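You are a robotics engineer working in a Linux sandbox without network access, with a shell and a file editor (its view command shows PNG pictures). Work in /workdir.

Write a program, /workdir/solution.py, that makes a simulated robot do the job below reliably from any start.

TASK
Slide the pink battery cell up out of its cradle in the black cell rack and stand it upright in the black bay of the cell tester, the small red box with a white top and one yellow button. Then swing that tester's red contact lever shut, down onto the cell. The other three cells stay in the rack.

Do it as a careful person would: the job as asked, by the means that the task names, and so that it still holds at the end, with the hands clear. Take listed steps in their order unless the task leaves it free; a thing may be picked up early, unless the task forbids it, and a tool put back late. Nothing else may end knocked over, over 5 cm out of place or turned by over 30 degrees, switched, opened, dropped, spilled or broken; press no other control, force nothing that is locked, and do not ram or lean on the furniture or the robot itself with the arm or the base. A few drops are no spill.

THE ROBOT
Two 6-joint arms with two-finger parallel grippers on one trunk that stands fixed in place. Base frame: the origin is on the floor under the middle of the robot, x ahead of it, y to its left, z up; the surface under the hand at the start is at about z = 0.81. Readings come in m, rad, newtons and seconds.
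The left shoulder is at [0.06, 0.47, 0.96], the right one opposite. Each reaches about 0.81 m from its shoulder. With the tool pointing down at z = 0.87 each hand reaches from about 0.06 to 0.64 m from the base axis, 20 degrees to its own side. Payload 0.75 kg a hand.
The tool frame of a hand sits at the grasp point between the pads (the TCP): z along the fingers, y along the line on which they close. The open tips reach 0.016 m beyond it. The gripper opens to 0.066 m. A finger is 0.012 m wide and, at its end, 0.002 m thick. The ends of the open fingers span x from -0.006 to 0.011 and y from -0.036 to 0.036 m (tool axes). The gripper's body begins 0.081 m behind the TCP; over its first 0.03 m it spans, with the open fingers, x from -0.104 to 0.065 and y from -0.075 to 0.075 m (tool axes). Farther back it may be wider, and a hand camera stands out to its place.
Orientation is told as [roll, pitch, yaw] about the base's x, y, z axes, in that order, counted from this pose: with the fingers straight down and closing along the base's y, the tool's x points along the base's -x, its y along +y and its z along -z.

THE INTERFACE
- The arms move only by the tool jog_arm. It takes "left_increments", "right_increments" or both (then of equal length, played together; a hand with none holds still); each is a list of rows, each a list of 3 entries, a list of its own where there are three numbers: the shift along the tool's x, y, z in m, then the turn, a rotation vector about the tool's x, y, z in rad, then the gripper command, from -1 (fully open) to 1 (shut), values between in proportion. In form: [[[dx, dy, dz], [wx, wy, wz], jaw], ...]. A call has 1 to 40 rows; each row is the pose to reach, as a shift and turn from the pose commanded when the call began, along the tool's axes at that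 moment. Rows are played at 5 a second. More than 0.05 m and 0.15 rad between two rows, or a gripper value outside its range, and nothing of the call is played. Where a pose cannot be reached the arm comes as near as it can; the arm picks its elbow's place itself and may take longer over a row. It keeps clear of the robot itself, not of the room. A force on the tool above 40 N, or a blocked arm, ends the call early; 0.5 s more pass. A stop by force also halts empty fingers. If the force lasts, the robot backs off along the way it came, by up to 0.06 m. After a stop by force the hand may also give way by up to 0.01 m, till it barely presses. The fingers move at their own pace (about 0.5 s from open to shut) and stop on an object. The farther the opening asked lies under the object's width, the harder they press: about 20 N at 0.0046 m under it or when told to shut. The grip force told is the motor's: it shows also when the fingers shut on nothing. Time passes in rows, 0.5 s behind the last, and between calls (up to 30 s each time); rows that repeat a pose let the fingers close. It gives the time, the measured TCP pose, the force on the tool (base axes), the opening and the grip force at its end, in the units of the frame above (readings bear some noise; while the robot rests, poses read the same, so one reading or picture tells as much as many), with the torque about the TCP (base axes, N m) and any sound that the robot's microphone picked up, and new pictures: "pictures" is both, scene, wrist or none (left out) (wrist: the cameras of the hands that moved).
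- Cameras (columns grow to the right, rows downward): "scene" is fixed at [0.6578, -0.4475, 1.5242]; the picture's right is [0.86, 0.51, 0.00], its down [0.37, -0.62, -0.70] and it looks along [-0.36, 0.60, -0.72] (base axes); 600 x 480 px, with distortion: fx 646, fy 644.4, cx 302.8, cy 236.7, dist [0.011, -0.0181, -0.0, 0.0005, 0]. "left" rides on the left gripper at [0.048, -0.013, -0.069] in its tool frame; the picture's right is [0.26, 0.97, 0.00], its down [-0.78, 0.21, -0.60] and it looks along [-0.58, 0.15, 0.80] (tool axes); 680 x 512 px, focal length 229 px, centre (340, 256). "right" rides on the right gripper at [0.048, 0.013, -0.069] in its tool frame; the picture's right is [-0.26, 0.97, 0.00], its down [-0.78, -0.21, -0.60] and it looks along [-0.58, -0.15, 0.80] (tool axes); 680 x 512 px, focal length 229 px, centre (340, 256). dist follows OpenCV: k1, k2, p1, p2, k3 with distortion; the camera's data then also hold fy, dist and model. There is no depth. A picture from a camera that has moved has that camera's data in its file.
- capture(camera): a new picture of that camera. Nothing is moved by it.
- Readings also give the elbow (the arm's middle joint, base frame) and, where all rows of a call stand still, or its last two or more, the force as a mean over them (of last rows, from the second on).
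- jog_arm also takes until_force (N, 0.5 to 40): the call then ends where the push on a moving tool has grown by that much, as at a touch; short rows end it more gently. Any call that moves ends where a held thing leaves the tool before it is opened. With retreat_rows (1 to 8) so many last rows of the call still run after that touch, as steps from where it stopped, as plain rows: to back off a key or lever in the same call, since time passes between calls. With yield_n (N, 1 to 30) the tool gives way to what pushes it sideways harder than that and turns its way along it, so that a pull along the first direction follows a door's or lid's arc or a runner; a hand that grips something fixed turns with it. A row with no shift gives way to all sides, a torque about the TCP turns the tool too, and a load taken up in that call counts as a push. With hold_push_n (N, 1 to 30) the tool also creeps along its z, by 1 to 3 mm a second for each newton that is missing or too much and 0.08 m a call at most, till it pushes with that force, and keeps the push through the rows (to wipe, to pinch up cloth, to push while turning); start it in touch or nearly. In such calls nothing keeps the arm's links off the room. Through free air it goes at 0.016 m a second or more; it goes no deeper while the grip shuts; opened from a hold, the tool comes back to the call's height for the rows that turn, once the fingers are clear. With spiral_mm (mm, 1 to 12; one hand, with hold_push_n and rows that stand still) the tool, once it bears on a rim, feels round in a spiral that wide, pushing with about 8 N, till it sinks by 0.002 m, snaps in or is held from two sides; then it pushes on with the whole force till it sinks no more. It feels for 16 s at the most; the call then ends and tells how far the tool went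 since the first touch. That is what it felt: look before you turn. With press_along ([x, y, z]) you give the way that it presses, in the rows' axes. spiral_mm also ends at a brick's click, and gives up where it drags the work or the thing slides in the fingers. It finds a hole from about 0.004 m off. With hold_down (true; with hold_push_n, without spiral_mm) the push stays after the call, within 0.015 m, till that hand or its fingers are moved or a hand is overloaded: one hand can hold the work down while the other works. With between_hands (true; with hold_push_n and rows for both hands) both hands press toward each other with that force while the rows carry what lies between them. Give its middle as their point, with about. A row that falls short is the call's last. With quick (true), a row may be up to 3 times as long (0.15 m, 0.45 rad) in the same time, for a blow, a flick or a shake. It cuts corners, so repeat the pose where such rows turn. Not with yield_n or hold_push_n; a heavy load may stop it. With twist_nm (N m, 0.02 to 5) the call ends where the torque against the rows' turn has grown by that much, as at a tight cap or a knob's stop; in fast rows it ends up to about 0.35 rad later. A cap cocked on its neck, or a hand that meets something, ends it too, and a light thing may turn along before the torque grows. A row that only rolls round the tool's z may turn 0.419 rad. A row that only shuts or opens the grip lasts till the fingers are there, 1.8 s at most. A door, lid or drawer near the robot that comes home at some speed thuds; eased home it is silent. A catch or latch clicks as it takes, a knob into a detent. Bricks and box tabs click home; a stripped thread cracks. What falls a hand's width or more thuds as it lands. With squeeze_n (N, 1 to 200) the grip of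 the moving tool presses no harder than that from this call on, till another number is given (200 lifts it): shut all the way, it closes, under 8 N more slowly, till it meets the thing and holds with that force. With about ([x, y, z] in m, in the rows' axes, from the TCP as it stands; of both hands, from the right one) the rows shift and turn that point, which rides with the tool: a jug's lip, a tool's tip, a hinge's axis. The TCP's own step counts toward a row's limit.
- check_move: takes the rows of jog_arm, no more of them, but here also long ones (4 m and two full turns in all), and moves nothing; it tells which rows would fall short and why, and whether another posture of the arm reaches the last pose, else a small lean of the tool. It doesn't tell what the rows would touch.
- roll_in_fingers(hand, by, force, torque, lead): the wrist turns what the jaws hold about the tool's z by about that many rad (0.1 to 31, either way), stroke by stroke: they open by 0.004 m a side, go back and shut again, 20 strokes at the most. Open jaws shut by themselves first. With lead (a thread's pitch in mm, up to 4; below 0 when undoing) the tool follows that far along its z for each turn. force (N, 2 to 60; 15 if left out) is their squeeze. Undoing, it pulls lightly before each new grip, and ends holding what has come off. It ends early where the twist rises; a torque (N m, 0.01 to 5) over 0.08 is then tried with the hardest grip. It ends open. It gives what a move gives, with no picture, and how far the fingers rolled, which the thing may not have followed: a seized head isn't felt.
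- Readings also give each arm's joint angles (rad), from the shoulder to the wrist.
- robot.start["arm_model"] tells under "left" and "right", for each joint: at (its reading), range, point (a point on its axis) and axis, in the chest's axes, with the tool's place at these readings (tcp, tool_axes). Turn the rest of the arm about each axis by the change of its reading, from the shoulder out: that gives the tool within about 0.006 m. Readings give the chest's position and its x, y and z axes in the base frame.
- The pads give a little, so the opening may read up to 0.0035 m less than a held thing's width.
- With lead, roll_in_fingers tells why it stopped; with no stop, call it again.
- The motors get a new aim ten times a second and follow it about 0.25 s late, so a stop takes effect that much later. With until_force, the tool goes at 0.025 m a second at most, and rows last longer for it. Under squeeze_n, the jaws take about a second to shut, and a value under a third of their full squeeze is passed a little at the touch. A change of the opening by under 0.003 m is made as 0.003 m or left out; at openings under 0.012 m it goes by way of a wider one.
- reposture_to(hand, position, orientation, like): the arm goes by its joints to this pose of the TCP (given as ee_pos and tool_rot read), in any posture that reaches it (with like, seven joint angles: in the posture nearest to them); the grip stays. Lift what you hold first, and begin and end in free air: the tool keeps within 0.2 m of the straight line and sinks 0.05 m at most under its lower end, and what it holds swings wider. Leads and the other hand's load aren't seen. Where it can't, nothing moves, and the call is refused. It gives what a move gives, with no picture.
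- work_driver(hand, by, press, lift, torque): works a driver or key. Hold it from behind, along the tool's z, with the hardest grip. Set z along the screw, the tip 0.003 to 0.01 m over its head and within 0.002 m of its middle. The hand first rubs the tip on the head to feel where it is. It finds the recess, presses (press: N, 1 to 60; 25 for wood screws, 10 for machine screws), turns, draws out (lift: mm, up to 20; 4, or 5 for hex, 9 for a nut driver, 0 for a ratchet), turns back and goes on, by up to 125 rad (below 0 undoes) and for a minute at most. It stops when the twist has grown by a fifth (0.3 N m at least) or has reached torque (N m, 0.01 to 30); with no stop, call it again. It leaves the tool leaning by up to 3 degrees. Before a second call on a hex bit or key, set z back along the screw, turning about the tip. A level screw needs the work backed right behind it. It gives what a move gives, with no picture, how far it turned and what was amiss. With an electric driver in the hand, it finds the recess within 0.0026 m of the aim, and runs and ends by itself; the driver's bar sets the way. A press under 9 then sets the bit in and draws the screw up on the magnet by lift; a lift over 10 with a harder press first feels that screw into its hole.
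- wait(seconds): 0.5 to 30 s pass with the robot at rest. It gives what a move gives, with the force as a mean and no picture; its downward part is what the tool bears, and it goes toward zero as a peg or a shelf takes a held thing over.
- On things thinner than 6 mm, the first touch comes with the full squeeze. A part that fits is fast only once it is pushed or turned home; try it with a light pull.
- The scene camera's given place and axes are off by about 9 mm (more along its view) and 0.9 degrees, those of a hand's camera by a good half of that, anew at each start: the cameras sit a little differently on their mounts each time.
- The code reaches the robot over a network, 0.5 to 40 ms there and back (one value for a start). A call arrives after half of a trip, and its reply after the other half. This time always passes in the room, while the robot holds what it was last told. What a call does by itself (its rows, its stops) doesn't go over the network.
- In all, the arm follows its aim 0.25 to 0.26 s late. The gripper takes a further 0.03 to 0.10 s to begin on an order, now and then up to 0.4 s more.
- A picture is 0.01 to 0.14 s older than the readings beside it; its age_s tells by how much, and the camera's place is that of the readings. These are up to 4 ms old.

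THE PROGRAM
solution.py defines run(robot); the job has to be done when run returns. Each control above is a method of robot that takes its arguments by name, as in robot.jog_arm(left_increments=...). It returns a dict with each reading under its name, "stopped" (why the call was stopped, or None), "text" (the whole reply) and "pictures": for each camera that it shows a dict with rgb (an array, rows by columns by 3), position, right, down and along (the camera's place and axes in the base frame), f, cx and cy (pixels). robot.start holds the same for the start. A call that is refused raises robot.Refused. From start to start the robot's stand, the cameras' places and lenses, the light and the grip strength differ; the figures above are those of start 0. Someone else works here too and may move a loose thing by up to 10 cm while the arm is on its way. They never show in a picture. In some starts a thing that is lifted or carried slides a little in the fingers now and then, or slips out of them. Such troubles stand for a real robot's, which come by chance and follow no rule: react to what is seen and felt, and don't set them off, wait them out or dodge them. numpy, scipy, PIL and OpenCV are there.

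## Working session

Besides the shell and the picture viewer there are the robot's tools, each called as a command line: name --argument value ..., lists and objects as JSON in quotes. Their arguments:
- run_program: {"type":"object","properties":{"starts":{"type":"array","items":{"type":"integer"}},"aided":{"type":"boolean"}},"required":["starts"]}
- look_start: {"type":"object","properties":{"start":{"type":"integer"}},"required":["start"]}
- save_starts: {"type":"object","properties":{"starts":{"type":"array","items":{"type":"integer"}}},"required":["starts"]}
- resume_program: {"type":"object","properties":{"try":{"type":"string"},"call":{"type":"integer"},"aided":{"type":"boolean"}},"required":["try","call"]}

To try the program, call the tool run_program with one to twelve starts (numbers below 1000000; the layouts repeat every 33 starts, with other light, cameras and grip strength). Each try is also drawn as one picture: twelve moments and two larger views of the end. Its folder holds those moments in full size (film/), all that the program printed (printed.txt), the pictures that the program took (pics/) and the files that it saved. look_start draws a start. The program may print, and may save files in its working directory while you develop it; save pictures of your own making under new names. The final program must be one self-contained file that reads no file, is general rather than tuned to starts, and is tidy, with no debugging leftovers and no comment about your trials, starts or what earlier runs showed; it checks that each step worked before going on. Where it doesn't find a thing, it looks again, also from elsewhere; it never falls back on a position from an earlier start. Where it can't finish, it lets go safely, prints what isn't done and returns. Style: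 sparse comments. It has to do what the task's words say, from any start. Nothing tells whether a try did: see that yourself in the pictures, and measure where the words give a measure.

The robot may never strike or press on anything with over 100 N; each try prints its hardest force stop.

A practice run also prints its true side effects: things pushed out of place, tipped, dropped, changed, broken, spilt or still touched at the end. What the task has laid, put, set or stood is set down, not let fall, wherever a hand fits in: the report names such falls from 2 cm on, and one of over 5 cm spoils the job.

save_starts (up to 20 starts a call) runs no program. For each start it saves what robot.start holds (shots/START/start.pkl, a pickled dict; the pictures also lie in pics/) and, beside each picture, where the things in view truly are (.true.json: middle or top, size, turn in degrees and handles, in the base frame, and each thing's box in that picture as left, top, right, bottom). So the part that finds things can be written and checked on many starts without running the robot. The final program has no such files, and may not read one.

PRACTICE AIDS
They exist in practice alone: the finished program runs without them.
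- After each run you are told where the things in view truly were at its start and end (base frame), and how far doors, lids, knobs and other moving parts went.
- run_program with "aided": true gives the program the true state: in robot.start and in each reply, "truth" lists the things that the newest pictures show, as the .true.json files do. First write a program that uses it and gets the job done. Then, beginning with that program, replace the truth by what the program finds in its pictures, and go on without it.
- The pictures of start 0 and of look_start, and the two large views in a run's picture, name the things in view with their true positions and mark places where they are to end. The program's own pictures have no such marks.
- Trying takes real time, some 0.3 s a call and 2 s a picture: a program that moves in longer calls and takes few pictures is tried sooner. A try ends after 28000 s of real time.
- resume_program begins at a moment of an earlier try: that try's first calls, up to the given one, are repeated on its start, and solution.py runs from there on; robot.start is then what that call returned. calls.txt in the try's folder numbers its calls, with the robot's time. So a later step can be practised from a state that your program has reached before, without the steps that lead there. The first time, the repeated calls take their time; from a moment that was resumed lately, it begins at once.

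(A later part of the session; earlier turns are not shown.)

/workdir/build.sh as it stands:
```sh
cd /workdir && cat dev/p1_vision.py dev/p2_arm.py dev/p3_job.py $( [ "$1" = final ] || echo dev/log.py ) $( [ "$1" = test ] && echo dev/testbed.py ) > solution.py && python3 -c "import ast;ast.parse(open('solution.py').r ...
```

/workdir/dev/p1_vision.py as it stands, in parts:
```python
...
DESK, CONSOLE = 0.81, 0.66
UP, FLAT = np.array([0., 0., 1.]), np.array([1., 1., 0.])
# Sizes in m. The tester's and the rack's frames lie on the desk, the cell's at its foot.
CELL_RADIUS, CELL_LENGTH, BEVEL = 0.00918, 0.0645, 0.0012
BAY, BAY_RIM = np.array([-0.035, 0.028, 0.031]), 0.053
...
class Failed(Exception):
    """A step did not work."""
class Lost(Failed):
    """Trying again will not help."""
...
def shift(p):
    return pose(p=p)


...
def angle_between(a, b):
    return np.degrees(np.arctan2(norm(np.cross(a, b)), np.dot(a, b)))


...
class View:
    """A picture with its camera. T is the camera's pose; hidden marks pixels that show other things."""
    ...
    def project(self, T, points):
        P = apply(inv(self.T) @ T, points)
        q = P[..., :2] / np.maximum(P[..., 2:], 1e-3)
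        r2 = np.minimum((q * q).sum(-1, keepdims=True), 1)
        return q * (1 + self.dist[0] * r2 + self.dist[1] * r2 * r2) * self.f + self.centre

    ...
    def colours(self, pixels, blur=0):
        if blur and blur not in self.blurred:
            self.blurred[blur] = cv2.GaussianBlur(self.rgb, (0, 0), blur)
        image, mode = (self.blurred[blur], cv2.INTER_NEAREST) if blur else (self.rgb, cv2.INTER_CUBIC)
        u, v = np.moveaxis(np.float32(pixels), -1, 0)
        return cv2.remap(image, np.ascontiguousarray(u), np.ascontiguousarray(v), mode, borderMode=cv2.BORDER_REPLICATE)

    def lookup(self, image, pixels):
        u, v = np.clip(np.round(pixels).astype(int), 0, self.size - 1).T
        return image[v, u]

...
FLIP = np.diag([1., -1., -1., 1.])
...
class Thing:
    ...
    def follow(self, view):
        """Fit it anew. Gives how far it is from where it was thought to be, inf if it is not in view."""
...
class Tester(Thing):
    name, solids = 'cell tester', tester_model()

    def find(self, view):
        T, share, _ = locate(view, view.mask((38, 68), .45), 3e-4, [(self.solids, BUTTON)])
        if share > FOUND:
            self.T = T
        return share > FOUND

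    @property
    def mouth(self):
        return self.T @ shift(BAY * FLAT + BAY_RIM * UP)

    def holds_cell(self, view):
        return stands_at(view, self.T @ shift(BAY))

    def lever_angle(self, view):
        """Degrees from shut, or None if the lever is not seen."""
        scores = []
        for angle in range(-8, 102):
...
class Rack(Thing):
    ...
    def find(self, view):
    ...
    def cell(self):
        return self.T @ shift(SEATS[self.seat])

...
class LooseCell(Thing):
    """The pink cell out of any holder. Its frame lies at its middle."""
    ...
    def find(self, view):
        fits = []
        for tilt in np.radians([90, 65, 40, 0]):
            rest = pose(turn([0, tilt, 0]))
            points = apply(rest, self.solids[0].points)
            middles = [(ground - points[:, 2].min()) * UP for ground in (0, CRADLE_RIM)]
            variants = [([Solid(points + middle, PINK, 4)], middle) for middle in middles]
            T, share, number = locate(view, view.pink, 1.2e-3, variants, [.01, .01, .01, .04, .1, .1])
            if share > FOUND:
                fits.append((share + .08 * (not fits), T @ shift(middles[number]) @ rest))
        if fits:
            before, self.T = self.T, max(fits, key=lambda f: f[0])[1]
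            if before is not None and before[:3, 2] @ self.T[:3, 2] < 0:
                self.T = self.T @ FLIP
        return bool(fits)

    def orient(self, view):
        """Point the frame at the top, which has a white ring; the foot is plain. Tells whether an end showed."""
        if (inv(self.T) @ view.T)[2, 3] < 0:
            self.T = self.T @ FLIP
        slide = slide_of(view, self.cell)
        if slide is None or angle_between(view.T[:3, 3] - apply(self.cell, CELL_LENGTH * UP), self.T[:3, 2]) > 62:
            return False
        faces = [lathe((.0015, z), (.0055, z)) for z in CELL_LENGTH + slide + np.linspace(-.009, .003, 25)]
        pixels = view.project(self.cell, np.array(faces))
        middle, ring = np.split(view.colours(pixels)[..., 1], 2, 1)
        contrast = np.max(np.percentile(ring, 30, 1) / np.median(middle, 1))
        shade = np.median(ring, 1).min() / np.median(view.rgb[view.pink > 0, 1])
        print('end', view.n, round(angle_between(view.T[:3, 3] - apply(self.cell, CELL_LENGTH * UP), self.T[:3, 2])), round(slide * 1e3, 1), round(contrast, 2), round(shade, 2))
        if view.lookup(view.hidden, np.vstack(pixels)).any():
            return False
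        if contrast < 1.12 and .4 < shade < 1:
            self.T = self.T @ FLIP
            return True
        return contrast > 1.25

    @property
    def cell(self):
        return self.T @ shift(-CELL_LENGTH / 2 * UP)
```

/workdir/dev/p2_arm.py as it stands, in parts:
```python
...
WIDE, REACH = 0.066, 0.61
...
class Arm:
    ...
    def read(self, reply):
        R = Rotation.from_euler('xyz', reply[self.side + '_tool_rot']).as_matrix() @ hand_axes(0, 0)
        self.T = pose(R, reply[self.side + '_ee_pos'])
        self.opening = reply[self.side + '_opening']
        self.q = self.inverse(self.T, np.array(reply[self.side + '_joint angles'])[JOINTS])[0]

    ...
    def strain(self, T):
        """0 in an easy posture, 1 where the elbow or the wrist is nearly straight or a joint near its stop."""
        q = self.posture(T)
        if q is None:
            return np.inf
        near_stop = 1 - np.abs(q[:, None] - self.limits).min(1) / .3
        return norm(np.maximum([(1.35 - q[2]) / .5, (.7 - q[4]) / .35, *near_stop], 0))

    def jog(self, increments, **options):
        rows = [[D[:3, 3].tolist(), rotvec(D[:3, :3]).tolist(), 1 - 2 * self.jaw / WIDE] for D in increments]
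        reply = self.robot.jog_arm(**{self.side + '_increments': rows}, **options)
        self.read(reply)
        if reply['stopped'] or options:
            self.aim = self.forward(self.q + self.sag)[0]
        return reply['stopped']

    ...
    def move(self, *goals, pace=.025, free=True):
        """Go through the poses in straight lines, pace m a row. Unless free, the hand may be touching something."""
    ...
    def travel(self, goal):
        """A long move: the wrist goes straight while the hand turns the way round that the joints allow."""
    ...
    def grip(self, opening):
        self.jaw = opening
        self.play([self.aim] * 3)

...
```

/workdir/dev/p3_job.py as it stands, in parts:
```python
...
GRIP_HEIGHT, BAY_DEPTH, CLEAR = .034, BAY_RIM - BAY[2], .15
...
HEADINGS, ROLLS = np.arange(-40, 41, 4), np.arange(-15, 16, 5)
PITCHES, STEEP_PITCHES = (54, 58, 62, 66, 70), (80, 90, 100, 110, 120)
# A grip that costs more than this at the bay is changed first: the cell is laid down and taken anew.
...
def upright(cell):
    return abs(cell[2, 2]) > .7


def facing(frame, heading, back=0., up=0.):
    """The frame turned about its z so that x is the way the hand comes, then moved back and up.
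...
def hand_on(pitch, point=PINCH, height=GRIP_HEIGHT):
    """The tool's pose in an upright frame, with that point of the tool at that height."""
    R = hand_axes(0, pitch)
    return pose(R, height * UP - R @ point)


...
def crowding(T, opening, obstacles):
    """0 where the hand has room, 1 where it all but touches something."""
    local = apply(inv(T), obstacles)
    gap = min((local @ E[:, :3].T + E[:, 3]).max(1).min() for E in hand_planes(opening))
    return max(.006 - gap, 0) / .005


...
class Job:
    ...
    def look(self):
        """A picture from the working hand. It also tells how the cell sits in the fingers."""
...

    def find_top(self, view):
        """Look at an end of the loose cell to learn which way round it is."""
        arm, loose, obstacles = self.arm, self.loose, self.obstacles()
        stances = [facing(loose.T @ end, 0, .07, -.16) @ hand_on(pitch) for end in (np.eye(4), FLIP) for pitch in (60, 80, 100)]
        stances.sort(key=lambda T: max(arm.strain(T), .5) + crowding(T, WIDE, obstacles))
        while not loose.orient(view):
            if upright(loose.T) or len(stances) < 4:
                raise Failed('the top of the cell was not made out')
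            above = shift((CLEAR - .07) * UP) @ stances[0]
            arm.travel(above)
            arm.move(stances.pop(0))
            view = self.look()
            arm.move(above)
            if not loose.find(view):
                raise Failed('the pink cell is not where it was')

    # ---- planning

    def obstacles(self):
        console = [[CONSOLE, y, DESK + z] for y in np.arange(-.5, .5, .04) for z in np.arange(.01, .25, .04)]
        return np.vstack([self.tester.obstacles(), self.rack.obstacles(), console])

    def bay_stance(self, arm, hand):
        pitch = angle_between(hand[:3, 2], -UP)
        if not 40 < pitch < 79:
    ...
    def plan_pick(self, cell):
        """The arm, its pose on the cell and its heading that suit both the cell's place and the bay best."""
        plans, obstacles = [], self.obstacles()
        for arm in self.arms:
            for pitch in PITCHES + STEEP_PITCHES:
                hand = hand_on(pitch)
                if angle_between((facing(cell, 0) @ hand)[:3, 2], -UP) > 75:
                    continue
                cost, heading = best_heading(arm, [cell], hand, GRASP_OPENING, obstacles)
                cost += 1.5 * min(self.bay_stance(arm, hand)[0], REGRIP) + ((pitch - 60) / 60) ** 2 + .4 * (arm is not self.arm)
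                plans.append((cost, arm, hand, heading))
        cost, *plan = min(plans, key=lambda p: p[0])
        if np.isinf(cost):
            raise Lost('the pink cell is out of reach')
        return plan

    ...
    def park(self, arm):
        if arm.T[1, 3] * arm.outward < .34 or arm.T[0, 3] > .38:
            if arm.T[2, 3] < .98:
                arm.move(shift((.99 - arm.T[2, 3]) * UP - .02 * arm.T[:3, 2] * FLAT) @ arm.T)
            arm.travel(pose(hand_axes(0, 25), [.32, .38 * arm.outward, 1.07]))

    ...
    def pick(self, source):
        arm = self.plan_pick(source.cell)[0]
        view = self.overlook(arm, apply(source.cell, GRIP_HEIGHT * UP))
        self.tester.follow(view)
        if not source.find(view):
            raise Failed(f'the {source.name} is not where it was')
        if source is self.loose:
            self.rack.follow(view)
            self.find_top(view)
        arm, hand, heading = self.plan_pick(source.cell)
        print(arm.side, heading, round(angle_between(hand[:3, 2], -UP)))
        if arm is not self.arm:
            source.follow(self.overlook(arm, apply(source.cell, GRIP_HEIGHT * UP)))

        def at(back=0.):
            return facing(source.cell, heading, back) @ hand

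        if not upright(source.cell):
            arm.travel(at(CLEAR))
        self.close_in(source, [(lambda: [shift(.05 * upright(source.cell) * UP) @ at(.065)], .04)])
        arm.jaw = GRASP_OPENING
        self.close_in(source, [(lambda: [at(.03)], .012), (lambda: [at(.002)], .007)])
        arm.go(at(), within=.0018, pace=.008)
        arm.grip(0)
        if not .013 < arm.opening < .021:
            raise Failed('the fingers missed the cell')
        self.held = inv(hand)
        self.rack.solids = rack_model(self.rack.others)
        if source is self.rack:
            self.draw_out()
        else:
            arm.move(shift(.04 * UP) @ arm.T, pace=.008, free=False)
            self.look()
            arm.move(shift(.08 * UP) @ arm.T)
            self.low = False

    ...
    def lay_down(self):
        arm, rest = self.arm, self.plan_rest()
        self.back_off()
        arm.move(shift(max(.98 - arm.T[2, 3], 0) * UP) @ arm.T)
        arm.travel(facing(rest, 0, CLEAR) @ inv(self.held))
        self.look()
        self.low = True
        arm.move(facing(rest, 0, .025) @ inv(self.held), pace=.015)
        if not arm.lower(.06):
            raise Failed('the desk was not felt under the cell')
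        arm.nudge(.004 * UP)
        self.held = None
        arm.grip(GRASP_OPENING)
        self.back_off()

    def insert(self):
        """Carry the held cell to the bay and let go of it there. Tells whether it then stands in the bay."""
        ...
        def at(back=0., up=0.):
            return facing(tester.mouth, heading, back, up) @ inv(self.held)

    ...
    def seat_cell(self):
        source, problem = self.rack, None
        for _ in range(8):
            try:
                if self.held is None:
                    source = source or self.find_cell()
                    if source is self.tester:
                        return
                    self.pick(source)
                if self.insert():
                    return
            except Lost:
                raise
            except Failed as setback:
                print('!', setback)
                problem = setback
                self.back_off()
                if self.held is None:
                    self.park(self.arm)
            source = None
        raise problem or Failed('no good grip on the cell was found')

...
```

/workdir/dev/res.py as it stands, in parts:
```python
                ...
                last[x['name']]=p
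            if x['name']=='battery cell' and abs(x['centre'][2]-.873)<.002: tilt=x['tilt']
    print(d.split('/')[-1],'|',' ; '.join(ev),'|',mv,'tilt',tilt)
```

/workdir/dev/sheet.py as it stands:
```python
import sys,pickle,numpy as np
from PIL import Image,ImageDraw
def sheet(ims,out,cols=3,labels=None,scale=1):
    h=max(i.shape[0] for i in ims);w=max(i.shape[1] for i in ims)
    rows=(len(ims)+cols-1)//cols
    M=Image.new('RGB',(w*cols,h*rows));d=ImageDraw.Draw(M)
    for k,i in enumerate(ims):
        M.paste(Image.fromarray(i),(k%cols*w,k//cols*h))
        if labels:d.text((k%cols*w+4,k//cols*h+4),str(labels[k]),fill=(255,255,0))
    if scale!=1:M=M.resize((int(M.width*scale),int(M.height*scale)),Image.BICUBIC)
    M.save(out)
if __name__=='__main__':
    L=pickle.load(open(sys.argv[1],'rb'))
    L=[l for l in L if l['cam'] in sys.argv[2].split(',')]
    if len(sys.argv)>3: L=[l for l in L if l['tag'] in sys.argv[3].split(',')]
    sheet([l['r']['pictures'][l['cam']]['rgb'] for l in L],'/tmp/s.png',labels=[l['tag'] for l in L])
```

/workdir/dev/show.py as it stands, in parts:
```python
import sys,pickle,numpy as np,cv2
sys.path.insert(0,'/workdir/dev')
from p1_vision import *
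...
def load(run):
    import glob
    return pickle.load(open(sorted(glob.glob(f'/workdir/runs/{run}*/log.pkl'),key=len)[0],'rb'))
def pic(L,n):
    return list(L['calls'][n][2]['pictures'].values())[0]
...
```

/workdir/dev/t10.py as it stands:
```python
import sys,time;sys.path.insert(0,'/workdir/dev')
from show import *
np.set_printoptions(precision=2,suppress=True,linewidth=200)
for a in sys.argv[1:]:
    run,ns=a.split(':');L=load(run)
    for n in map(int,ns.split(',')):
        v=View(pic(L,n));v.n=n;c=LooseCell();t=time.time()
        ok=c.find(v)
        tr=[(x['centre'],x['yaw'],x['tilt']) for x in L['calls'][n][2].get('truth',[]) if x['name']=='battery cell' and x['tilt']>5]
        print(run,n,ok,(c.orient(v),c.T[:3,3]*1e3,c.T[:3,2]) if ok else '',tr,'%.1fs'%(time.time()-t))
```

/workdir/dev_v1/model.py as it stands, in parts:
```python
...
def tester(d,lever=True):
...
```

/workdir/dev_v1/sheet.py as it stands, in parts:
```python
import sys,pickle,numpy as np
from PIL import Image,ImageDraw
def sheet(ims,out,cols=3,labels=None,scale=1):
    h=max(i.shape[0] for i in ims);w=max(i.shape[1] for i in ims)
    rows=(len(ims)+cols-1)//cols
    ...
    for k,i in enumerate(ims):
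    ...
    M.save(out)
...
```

View /tmp/s.png

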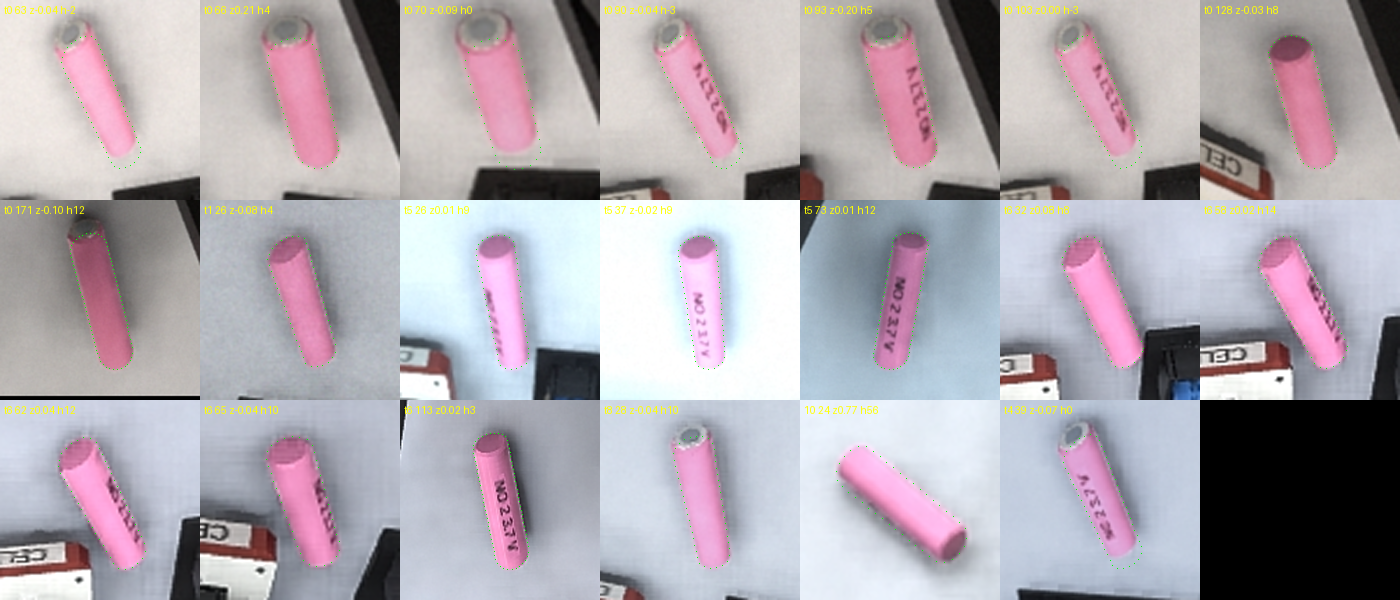

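```bash
cd /workdir && python - <<'EOF'
p='dev/p1_vision.py';s=open(p).read()
i=s.index('    def orient(self, view):');j=s.index('    @property\n    def cell(self):\n        return self.T @ shift(-CELL_LENGTH')
s=s[:i]+'''    def orient(self, view):
        """Point the frame at the top, whose cap is not pink like the foot. Tells whether an end showed."""
        if (inv(self.T) @ view.T)[2, 3] < 0:
            self.T = self.T @ FLIP
        eye = (inv(self.T) @ view.T)[:3, 3] - CELL_LENGTH / 2 * UP
        near = eye * FLAT / norm(eye * FLAT)
        u, v = np.mgrid[-.013:.013:21j, -.013:.013:21j].reshape(2, -1, 1)
        faces = u * np.cross(near, UP) + v * near + np.linspace(.02, .05, 41)[:, None, None] * UP
        pixels = view.project(self.T, faces)
        red, green, blue = np.moveaxis(view.colours(pixels), -1, 0)
        pinkness = 1 - 2 * (green + 10) / (red + blue + 20)
        foot = np.hypot(u, np.minimum(v, 0)) < CELL_RADIUS
        top = foot & (np.hypot(u, v) > CAP_RADIUS)
        as_foot, as_top = np.corrcoef(np.c_[foot, top].T, pinkness)[:2, 2:].max(1)
        print('end', view.n, round(angle_between(eye, UP)), round(as_foot, 2), round(as_top, 2))
        if angle_between(eye, UP) > 64 or view.lookup(view.hidden, pixels[20]).any() or max(as_foot, as_top) < .6:
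            return False
        if as_foot > as_top:
            self.T = self.T @ FLIP
        return abs(as_foot - as_top) > .05

'''+s[j:]
s=s.replace("CELL_RADIUS, CELL_LENGTH, BEVEL = 0.00918, 0.0645, 0.0012","CELL_RADIUS, CELL_LENGTH, BEVEL, CAP_RADIUS = 0.00918, 0.0645, 0.0012, 0.0075")
s=s.replace("[.01, .01, .01, .04, .1, .1])","[.01, .01, .01, .04, .06, .1])")
s=s.replace("fits.append((share + .08 * (not fits), T","fits.append((share + .15 * (tilt > 1.5), T")
open(p,'w').write(s)
EOF
python dev/t10.py 016_start0:63,66,70,90,93,103,128,171 016_start1:26 016_start5:26,37,73 016_start6:32,58,62,65,113 016_start8:28 016_start10:24 015_start4:39 015_start3:36 | sed 's/array//g;s/np.//g' | cut -c1-130
```

```text
end 63 60 0.76 0.81
016_start0 63 True (False_, ([433.37, -15.82, 807.36]), ([-0.94, -0.33,  0.  ])) [([0.434, 0.003, 0.819], -69.0, 90)] 1.0s
end 66 48 0.78 0.82
016_start0 66 True (False_, ([432.23,  -3.34, 816.06]), ([-0.94, -0.35,  0.04])) [([0.434, 0.003, 0.819], -69.0, 90)] 1.0s
end 70 45 0.78 0.82
016_start0 70 True (False_, ([437.75,  -8.19, 812.63]), ([-0.94, -0.33, -0.04])) [([0.434, 0.003, 0.819], -69.0, 90)] 0.9s
end 90 59 0.77 0.81
016_start0 90 True (False_, ([445.44, -36.32, 807.09]), ([-0.94, -0.34,  0.02])) [([0.447, -0.018, 0.819], 111.0, 90)] 0.9s
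end 93 45 0.79 0.81
016_start0 93 True (False_, ([445.71, -23.3 , 816.36]), ([-0.93, -0.35,  0.09])) [([0.447, -0.018, 0.819], 111.0, 90)] 1.0s
end 103 60 0.78 0.82
016_start0 103 True (False_, ([445.13, -36.43, 806.82]), ([-0.94, -0.34, -0.  ])) [([0.447, -0.018, 0.819], 111.0, 90)] 0.9s
end 128 49 0.93 0.57
016_start0 128 True (True_, ([451.8 , -61.1 , 817.28]), ([ 0.73,  0.68, -0.02])) [([0.453, -0.056, 0.819], 134.0, 90)] 0.8s
end 171 54 0.8 0.8
016_start0 171 True (False_, ([ 423.26, -163.94,  815.86]), ([-0.51,  0.86,  0.01])) [([0.427, -0.169, 0.819], 34.0, 90)] 1.1s
end 26 55 0.92 0.57
016_start1 26 True (True_, ([402.66, 149.66, 813.49]), ([ 0.89,  0.44, -0.07])) [([0.418, 0.142, 0.819], 116.0, 90)] 0.8s
end 26 58 0.93 0.59
016_start5 26 True (True_, ([469.03,  38.31, 819.58]), ([0.98, 0.21, 0.01])) [([0.471, 0.043, 0.819], -82.0, 90)] 0.9s
end 37 58 0.9 0.58
016_start5 37 True (True_, ([400.24,  27.1 , 819.18]), ([ 0.98,  0.22, -0.02])) [([0.403, 0.032, 0.819], -81.0, 90)] 1.0s
end 73 61 0.91 0.57
016_start5 73 True (True_, ([417.61, 125.52, 822.52]), ([ 0.  ,  1.  , -0.01])) [([0.421, 0.12, 0.819], -4.0, 90)] 1.0s
end 32 55 0.94 0.57
016_start6 32 True (True_, ([478.97,  13.4 , 819.21]), ([0.93, 0.36, 0.07])) [([0.478, -0.013, 0.819], 111.0, 90)] 0.8s
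end 58 53 0.93 0.58
016_start6 58 True (True_, ([480.74,  -5.67, 824.26]), ([0.92, 0.38, 0.02])) [([0.484, -0.031, 0.819], -67.0, 90)] 0.8s
end 62 54 0.93 0.57
016_start6 62 True (True_, ([482.24,  -5.16, 823.08]), ([0.92, 0.38, 0.03])) [([0.484, -0.031, 0.819], -67.0, 90)] 0.7s
end 65 47 0.92 0.58
016_start6 65 True (True_, ([484.76, -21.01, 820.81]), ([0.94, 0.35, 0.04])) [([0.484, -0.031, 0.819], -67.0, 90)] 0.7s
end 113 55 0.92 0.57
016_start6 113 True (True_, ([ 408.15, -186.84,  813.4 ]), ([ 0.43, -0.9 , -0.02])) [([0.423, -0.197, 0.819], -150.0, 90)] 0.9s
end 28 53 0.82 0.79
016_start8 28 True (False_, ([445.16,  45.8 , 824.41]), ([ 0.97,  0.24, -0.05])) [([0.433, 0.042, 0.819], -74.0, 90)] 0.8s
end 24 50 0.85 0.57
016_start10 24 True (True_, ([470.93,  60.64, 866.5 ]), ([ 0.59,  0.25, -0.77])) [([0.446, 0.098, 0.819], -123.0, 90)] 0.7s
end 39 65 0.79 0.8
015_start4 39 True (False, ([408.83, 184.12, 810.66]), ([-0.85, -0.53,  0.  ])) [([0.421, 0.167, 0.819], 114.0, 90)] 0.9s
end 36 68 0.92 0.58
015_start3 36 True (False, ([434.59, -60.03, 818.31]), ([0.04, 1.  , 0.  ])) [([0.424, -0.063, 0.819], 178.0, 90)] 0.7s
```

```bash
cd /workdir && python - <<'EOF'
p='dev/p1_vision.py';s=open(p).read()
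s=s.replace('''        if as_foot > as_top:
            self.T = self.T @ FLIP
        return abs(as_foot - as_top) > .05
''','''        if as_foot - as_top > .21:
            self.T = self.T @ FLIP
        return not .12 < as_foot - as_top <= .21
''')
open(p,'w').write(s)
import sys;sys.path.insert(0,'/workdir/dev')
from show import *
import p1_vision as P
_l=P.locate
def loc(*a):
    r=_l(*a);print('%.2f/%d'%(r[1],r[2]),end=' ');return r
P.locate=loc
for run in ('016_start0','016_start1','016_start5','016_start6','016_start8','016_start10'):
    L=load(run)
    for n,(k,kw,r) in enumerate(L['calls']):
        tr=[x for x in r.get('truth',[]) if x['name']=='battery cell' and x['tilt']==90]
        if k=='capture' and kw['camera']=='scene' and tr:
            v=View(pic(L,n));c=LooseCell();print(run,n,end=' ');print(c.find(v) and np.round(np.r_[(c.T[:3,3]-tr[0]['centre'])*1e3,c.T[2,2]],2))
EOF
grep -B9 -A3 "not where it was" runs/016_start5/dev.txt | cut -c1-120; grep -B4 "cannot reach" runs/016_start6/dev.txt | cut -c1-120;  grep -B4 "not where it was" runs/016_start0/dev.txt | cut -c1-120
```

```text
016_start0 61 0.85/1 0.91/1 0.59/1 0.31/1 [ 1.679e+01 -2.638e+01  2.483e+01 -2.000e-02]
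016_start0 88 0.83/1 0.89/0 0.69/0 0.30/0 [ 1.414e+01 -2.197e+01  2.215e+01 -1.000e-02]
016_start0 101 0.82/0 0.90/0 0.74/0 0.27/0 [ 6.14 -8.11 -1.56 -0.01]
016_start0 123 0.86/0 0.75/0 0.73/0 0.43/1 [ 6.78 -7.16 -4.13 -0.01]
016_start0 166 0.62/1 0.62/1 0.60/0 0.51/1 [ 1.519e+01 -1.849e+01  2.400e+01  1.000e-02]
016_start1 24 0.90/1 0.85/0 0.84/0 0.46/0 [-1.441e+01 -2.194e+01  1.709e+01  1.000e-02]
016_start5 24 0.70/1 0.67/0 0.61/0 0.27/0 [ 12.71 -11.86  28.51  -0.  ]
016_start5 35 0.71/1 0.72/1 0.68/0 0.27/0 [10.77 -9.38 22.12 -0.  ]
016_start5 68 0.84/0 0.81/0 0.81/0 0.33/0 [ 1.21  3.48 -1.45  0.01]
016_start6 30 0.88/0 0.66/0 0.71/0 0.36/0 [-1.774e+01 -2.150e+00 -4.870e+00  1.000e-02]
016_start6 56 0.80/0 0.80/0 0.77/0 0.30/1 [-17.09  -1.46  -4.26  -0.  ]
016_start6 60 0.77/1 0.84/0 0.77/0 0.36/0 [-1.111e+01  9.880e+00  1.890e+01  1.000e-02]
016_start6 102 0.45/0 0.44/1 0.40/0 0.34/0 False
016_start6 108 0.97/0 0.77/0 0.76/0 0.36/1 [-1.806e+01 -6.000e-01 -5.970e+00  1.000e-02]
016_start8 26 0.83/0 0.81/1 0.50/0 0.25/1 [ 7.69  9.67 -3.79 -0.04]
016_start10 24 0.68/0 0.85/1 0.88/1 0.24/0 [ 24.93 -37.36  47.5    0.77]
26 fit 13 0.86 [-7.2  5.3 -8.1] [1.6 0.3 1.5]
slide 26 8.4
end 26 57 8.4 1.06 0.63
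left -10 120
27 move l [466.1  71.  969.8] err [-1.4  0.  -2.6] 0.6 deg F [-10.4, 10.8, -0.9] q 1.23 1.07
28 move l [468.6  56.4 886.1] err [-0.3 -1.4 -1.4] 0.3 deg F [3.4, -4.1, 7.3] q 1.29 0.89
29 fit 1 0.78 [-5.2 -1.1 -0.6] [ 0.3  0.9 -0. ]
30 move l [469.9  49.3 856.8] err [ 0.3  0.2 -1.3] 0.2 deg F [-13.4, 15.6, 1.6] q 1.28 0.85
31 fit 1 0.05 [-1.2  1.8 -1.4] [ 0.1 -0.1  0.1]
! the pink cell is not where it was
32 move l [440.1  52.3 907.3] err [-0.4 -0.8 -0.5] 0.4 deg F [13.2, -17.0, -2.7] q 1.34 0.93
33 move l [429.6  52.5 990. ] err [-0.7  0.3  1.5] 0.4 deg F [-0.1, 3.4, -9.9] q 1.22 1.13
34 move l [ 320.  380. 1070.] err [-2.2  0.5  3.9] 1.4 deg F [10.1, -6.4, 5.6] q 2.11 1.19
58 fit 13 0.97 [ 1.1 -0.2  1.1] [-0.1 -0.2 -0.1]
slide 58 11.1
end 58 51 11.1 1.11 0.78
right -15 120
! the right arm cannot reach [0.5 0.  1. ]
end 93 43 7.2 1.12 0.92
95 move r [333.4 -71.4 970.7] err [-1.  -0.5  0.9] 0.2 deg F [11.8, 18.2, 3.0] q 1.35 1.31
96 move r [333.4 -71.4 890.7] err [ 0.1 -0.4 -1.3] 0.5 deg F [1.5, 3.6, 6.7] q 1.50 1.09
98 move r [333.4 -71.4 970.7] err [ 0.5 -0.3  2.1] 0.2 deg F [-0.2, -1.6, -8.9] q 1.35 1.31
! the pink cell is not where it was
```

```bash
cd /workdir && python - <<'EOF'
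p='dev/p2_arm.py';s=open(p).read()
s=s.replace('''    def jog(self, increments''','''    def above(self, T, height):
        """That pose raised, and drawn toward the shoulder so that it stays within reach."""
        inward = (self.points[1] - T[:3, 3]) * FLAT
        return shift(height * (UP + .3 * inward / norm(inward))) @ T

    def jog(self, increments''')
open(p,'w').write(s)
p='dev/p3_job.py';s=open(p).read()
i=s.index('    def find_top');j=s.index('    # ---- planning')
s=s[:i]+'''    def find_top(self, view):
        """Look at an end of the loose cell to learn which way round it is."""
        arm, loose, obstacles = self.arm, self.loose, self.obstacles()
        if loose.orient(view):
            return
        stances = [facing(loose.T @ end, 0, .07, -.16) @ hand_on(pitch) for end in (np.eye(4), FLIP) for pitch in (60, 80, 100)]
        stances.sort(key=lambda T: max(arm.strain(T), .5) + crowding(T, WIDE, obstacles))
        for stance in stances[:3 * (not upright(loose.T))]:
            arm.travel(arm.above(stance, CLEAR - .07))
            arm.move(stance)
            view = self.look()
            arm.move(arm.above(stance, CLEAR - .07))
            if loose.find(view) and loose.orient(view):
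                return
        raise Failed('the top of the cell was not made out')

'''+s[j:]
s=s.replace("PITCHES, STEEP_PITCHES = (54, 58, 62, 66, 70), (80, 90, 100, 110, 120)","PITCHES, ODD_PITCHES = (54, 58, 62, 66, 70), (30, 42, 80, 90, 100, 110, 120)")
s=s.replace("PITCHES + STEEP_PITCHES","PITCHES + ODD_PITCHES")
s=s.replace("cost, *plan = min(plans, key=lambda p: p[0])\n        if np.isinf","cost, *plan = min(plans, key=lambda p: p[0], default=[np.inf])\n        if np.isinf")
s=s.replace("raise Lost('the pink cell is out of reach')","raise Failed('the pink cell is out of reach')")
s=s.replace('''        arm = self.plan_pick(source.cell)[0]
''','''        arm = self.plan_pick(source.cell)[0] if source is self.rack else self.arms[int(source.cell[1, 3] < 0)]
''')
s=s.replace("            arm.travel(at(CLEAR))\n","            arm.travel(arm.above(at(), CLEAR))\n")
s=s.replace("            arm.move(shift(.08 * UP) @ arm.T)\n","            arm.move(arm.above(arm.T, .08))\n")
s=s.replace('''        arm.move(shift(max(.98 - arm.T[2, 3], 0) * UP) @ arm.T)
        arm.travel(facing(rest, 0, CLEAR) @ inv(self.held))
''','''        arm.move(arm.above(arm.T, max(DESK + CLEAR - arm.T[2, 3], 0)))
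        arm.travel(arm.above(rest @ inv(self.held), CLEAR))
''')
s=s.replace("arm.move(shift((.99 - arm.T[2, 3]) * UP - .02 * arm.T[:3, 2] * FLAT) @ arm.T)","arm.move(arm.above(arm.T, .99 - arm.T[2, 3]))")
s=s.replace("for _ in range(8):\n            try:","for _ in range(14):\n            try:")
open(p,'w').write(s)
EOF
sh build.sh test; grep -n "def park" -A6 dev/p3_job.py
```

```text
204:    def park(self, arm):
205-        if arm.T[1, 3] * arm.outward < .34 or arm.T[0, 3] > .38:
206-            if arm.T[2, 3] < .98:
207-                arm.move(arm.above(arm.T, .99 - arm.T[2, 3]))
208-            arm.travel(pose(hand_axes(0, 25), [.32, .38 * arm.outward, 1.07]))
209-
210-    def use(self, arm):
```

```bash
cd /workdir && cat > dev/testbed.py <<'EOF'


# ---- development test-bed: let go of the cell once, near the rack or over the tester
_insert = Job.insert
def insert(self):
    if not getattr(self, 'tested', 0):
        self.tested = 1
        rng = np.random.default_rng(int(abs(self.robot.start['left_ee_pos'][0] * 1e4 + self.robot.start['right_ee_pos'][1] * 1e5)))
        t = rng.uniform(.15, .9)
        if rng.random() < .5:
            self.arm.move(self.cell @ shift([-.04 * t, 0, .004]) @ inv(self.held))
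        else:
            at = lambda back: facing(self.tester.mouth, 0, back, .012) @ inv(self.held)
            self.arm.move(self.cell @ shift([-.045, 0, .004]) @ inv(self.held), at(.06))
            self.tester.follow(self.look())
            self.arm.move(at(.045 * t))
        self.arm.grip(.021)
        self.arm.grip(0)
        raise Failed('test drop')
    return _insert(self)
Job.insert = insert
EOF
sh build.sh test
```

```text
(no output)
```

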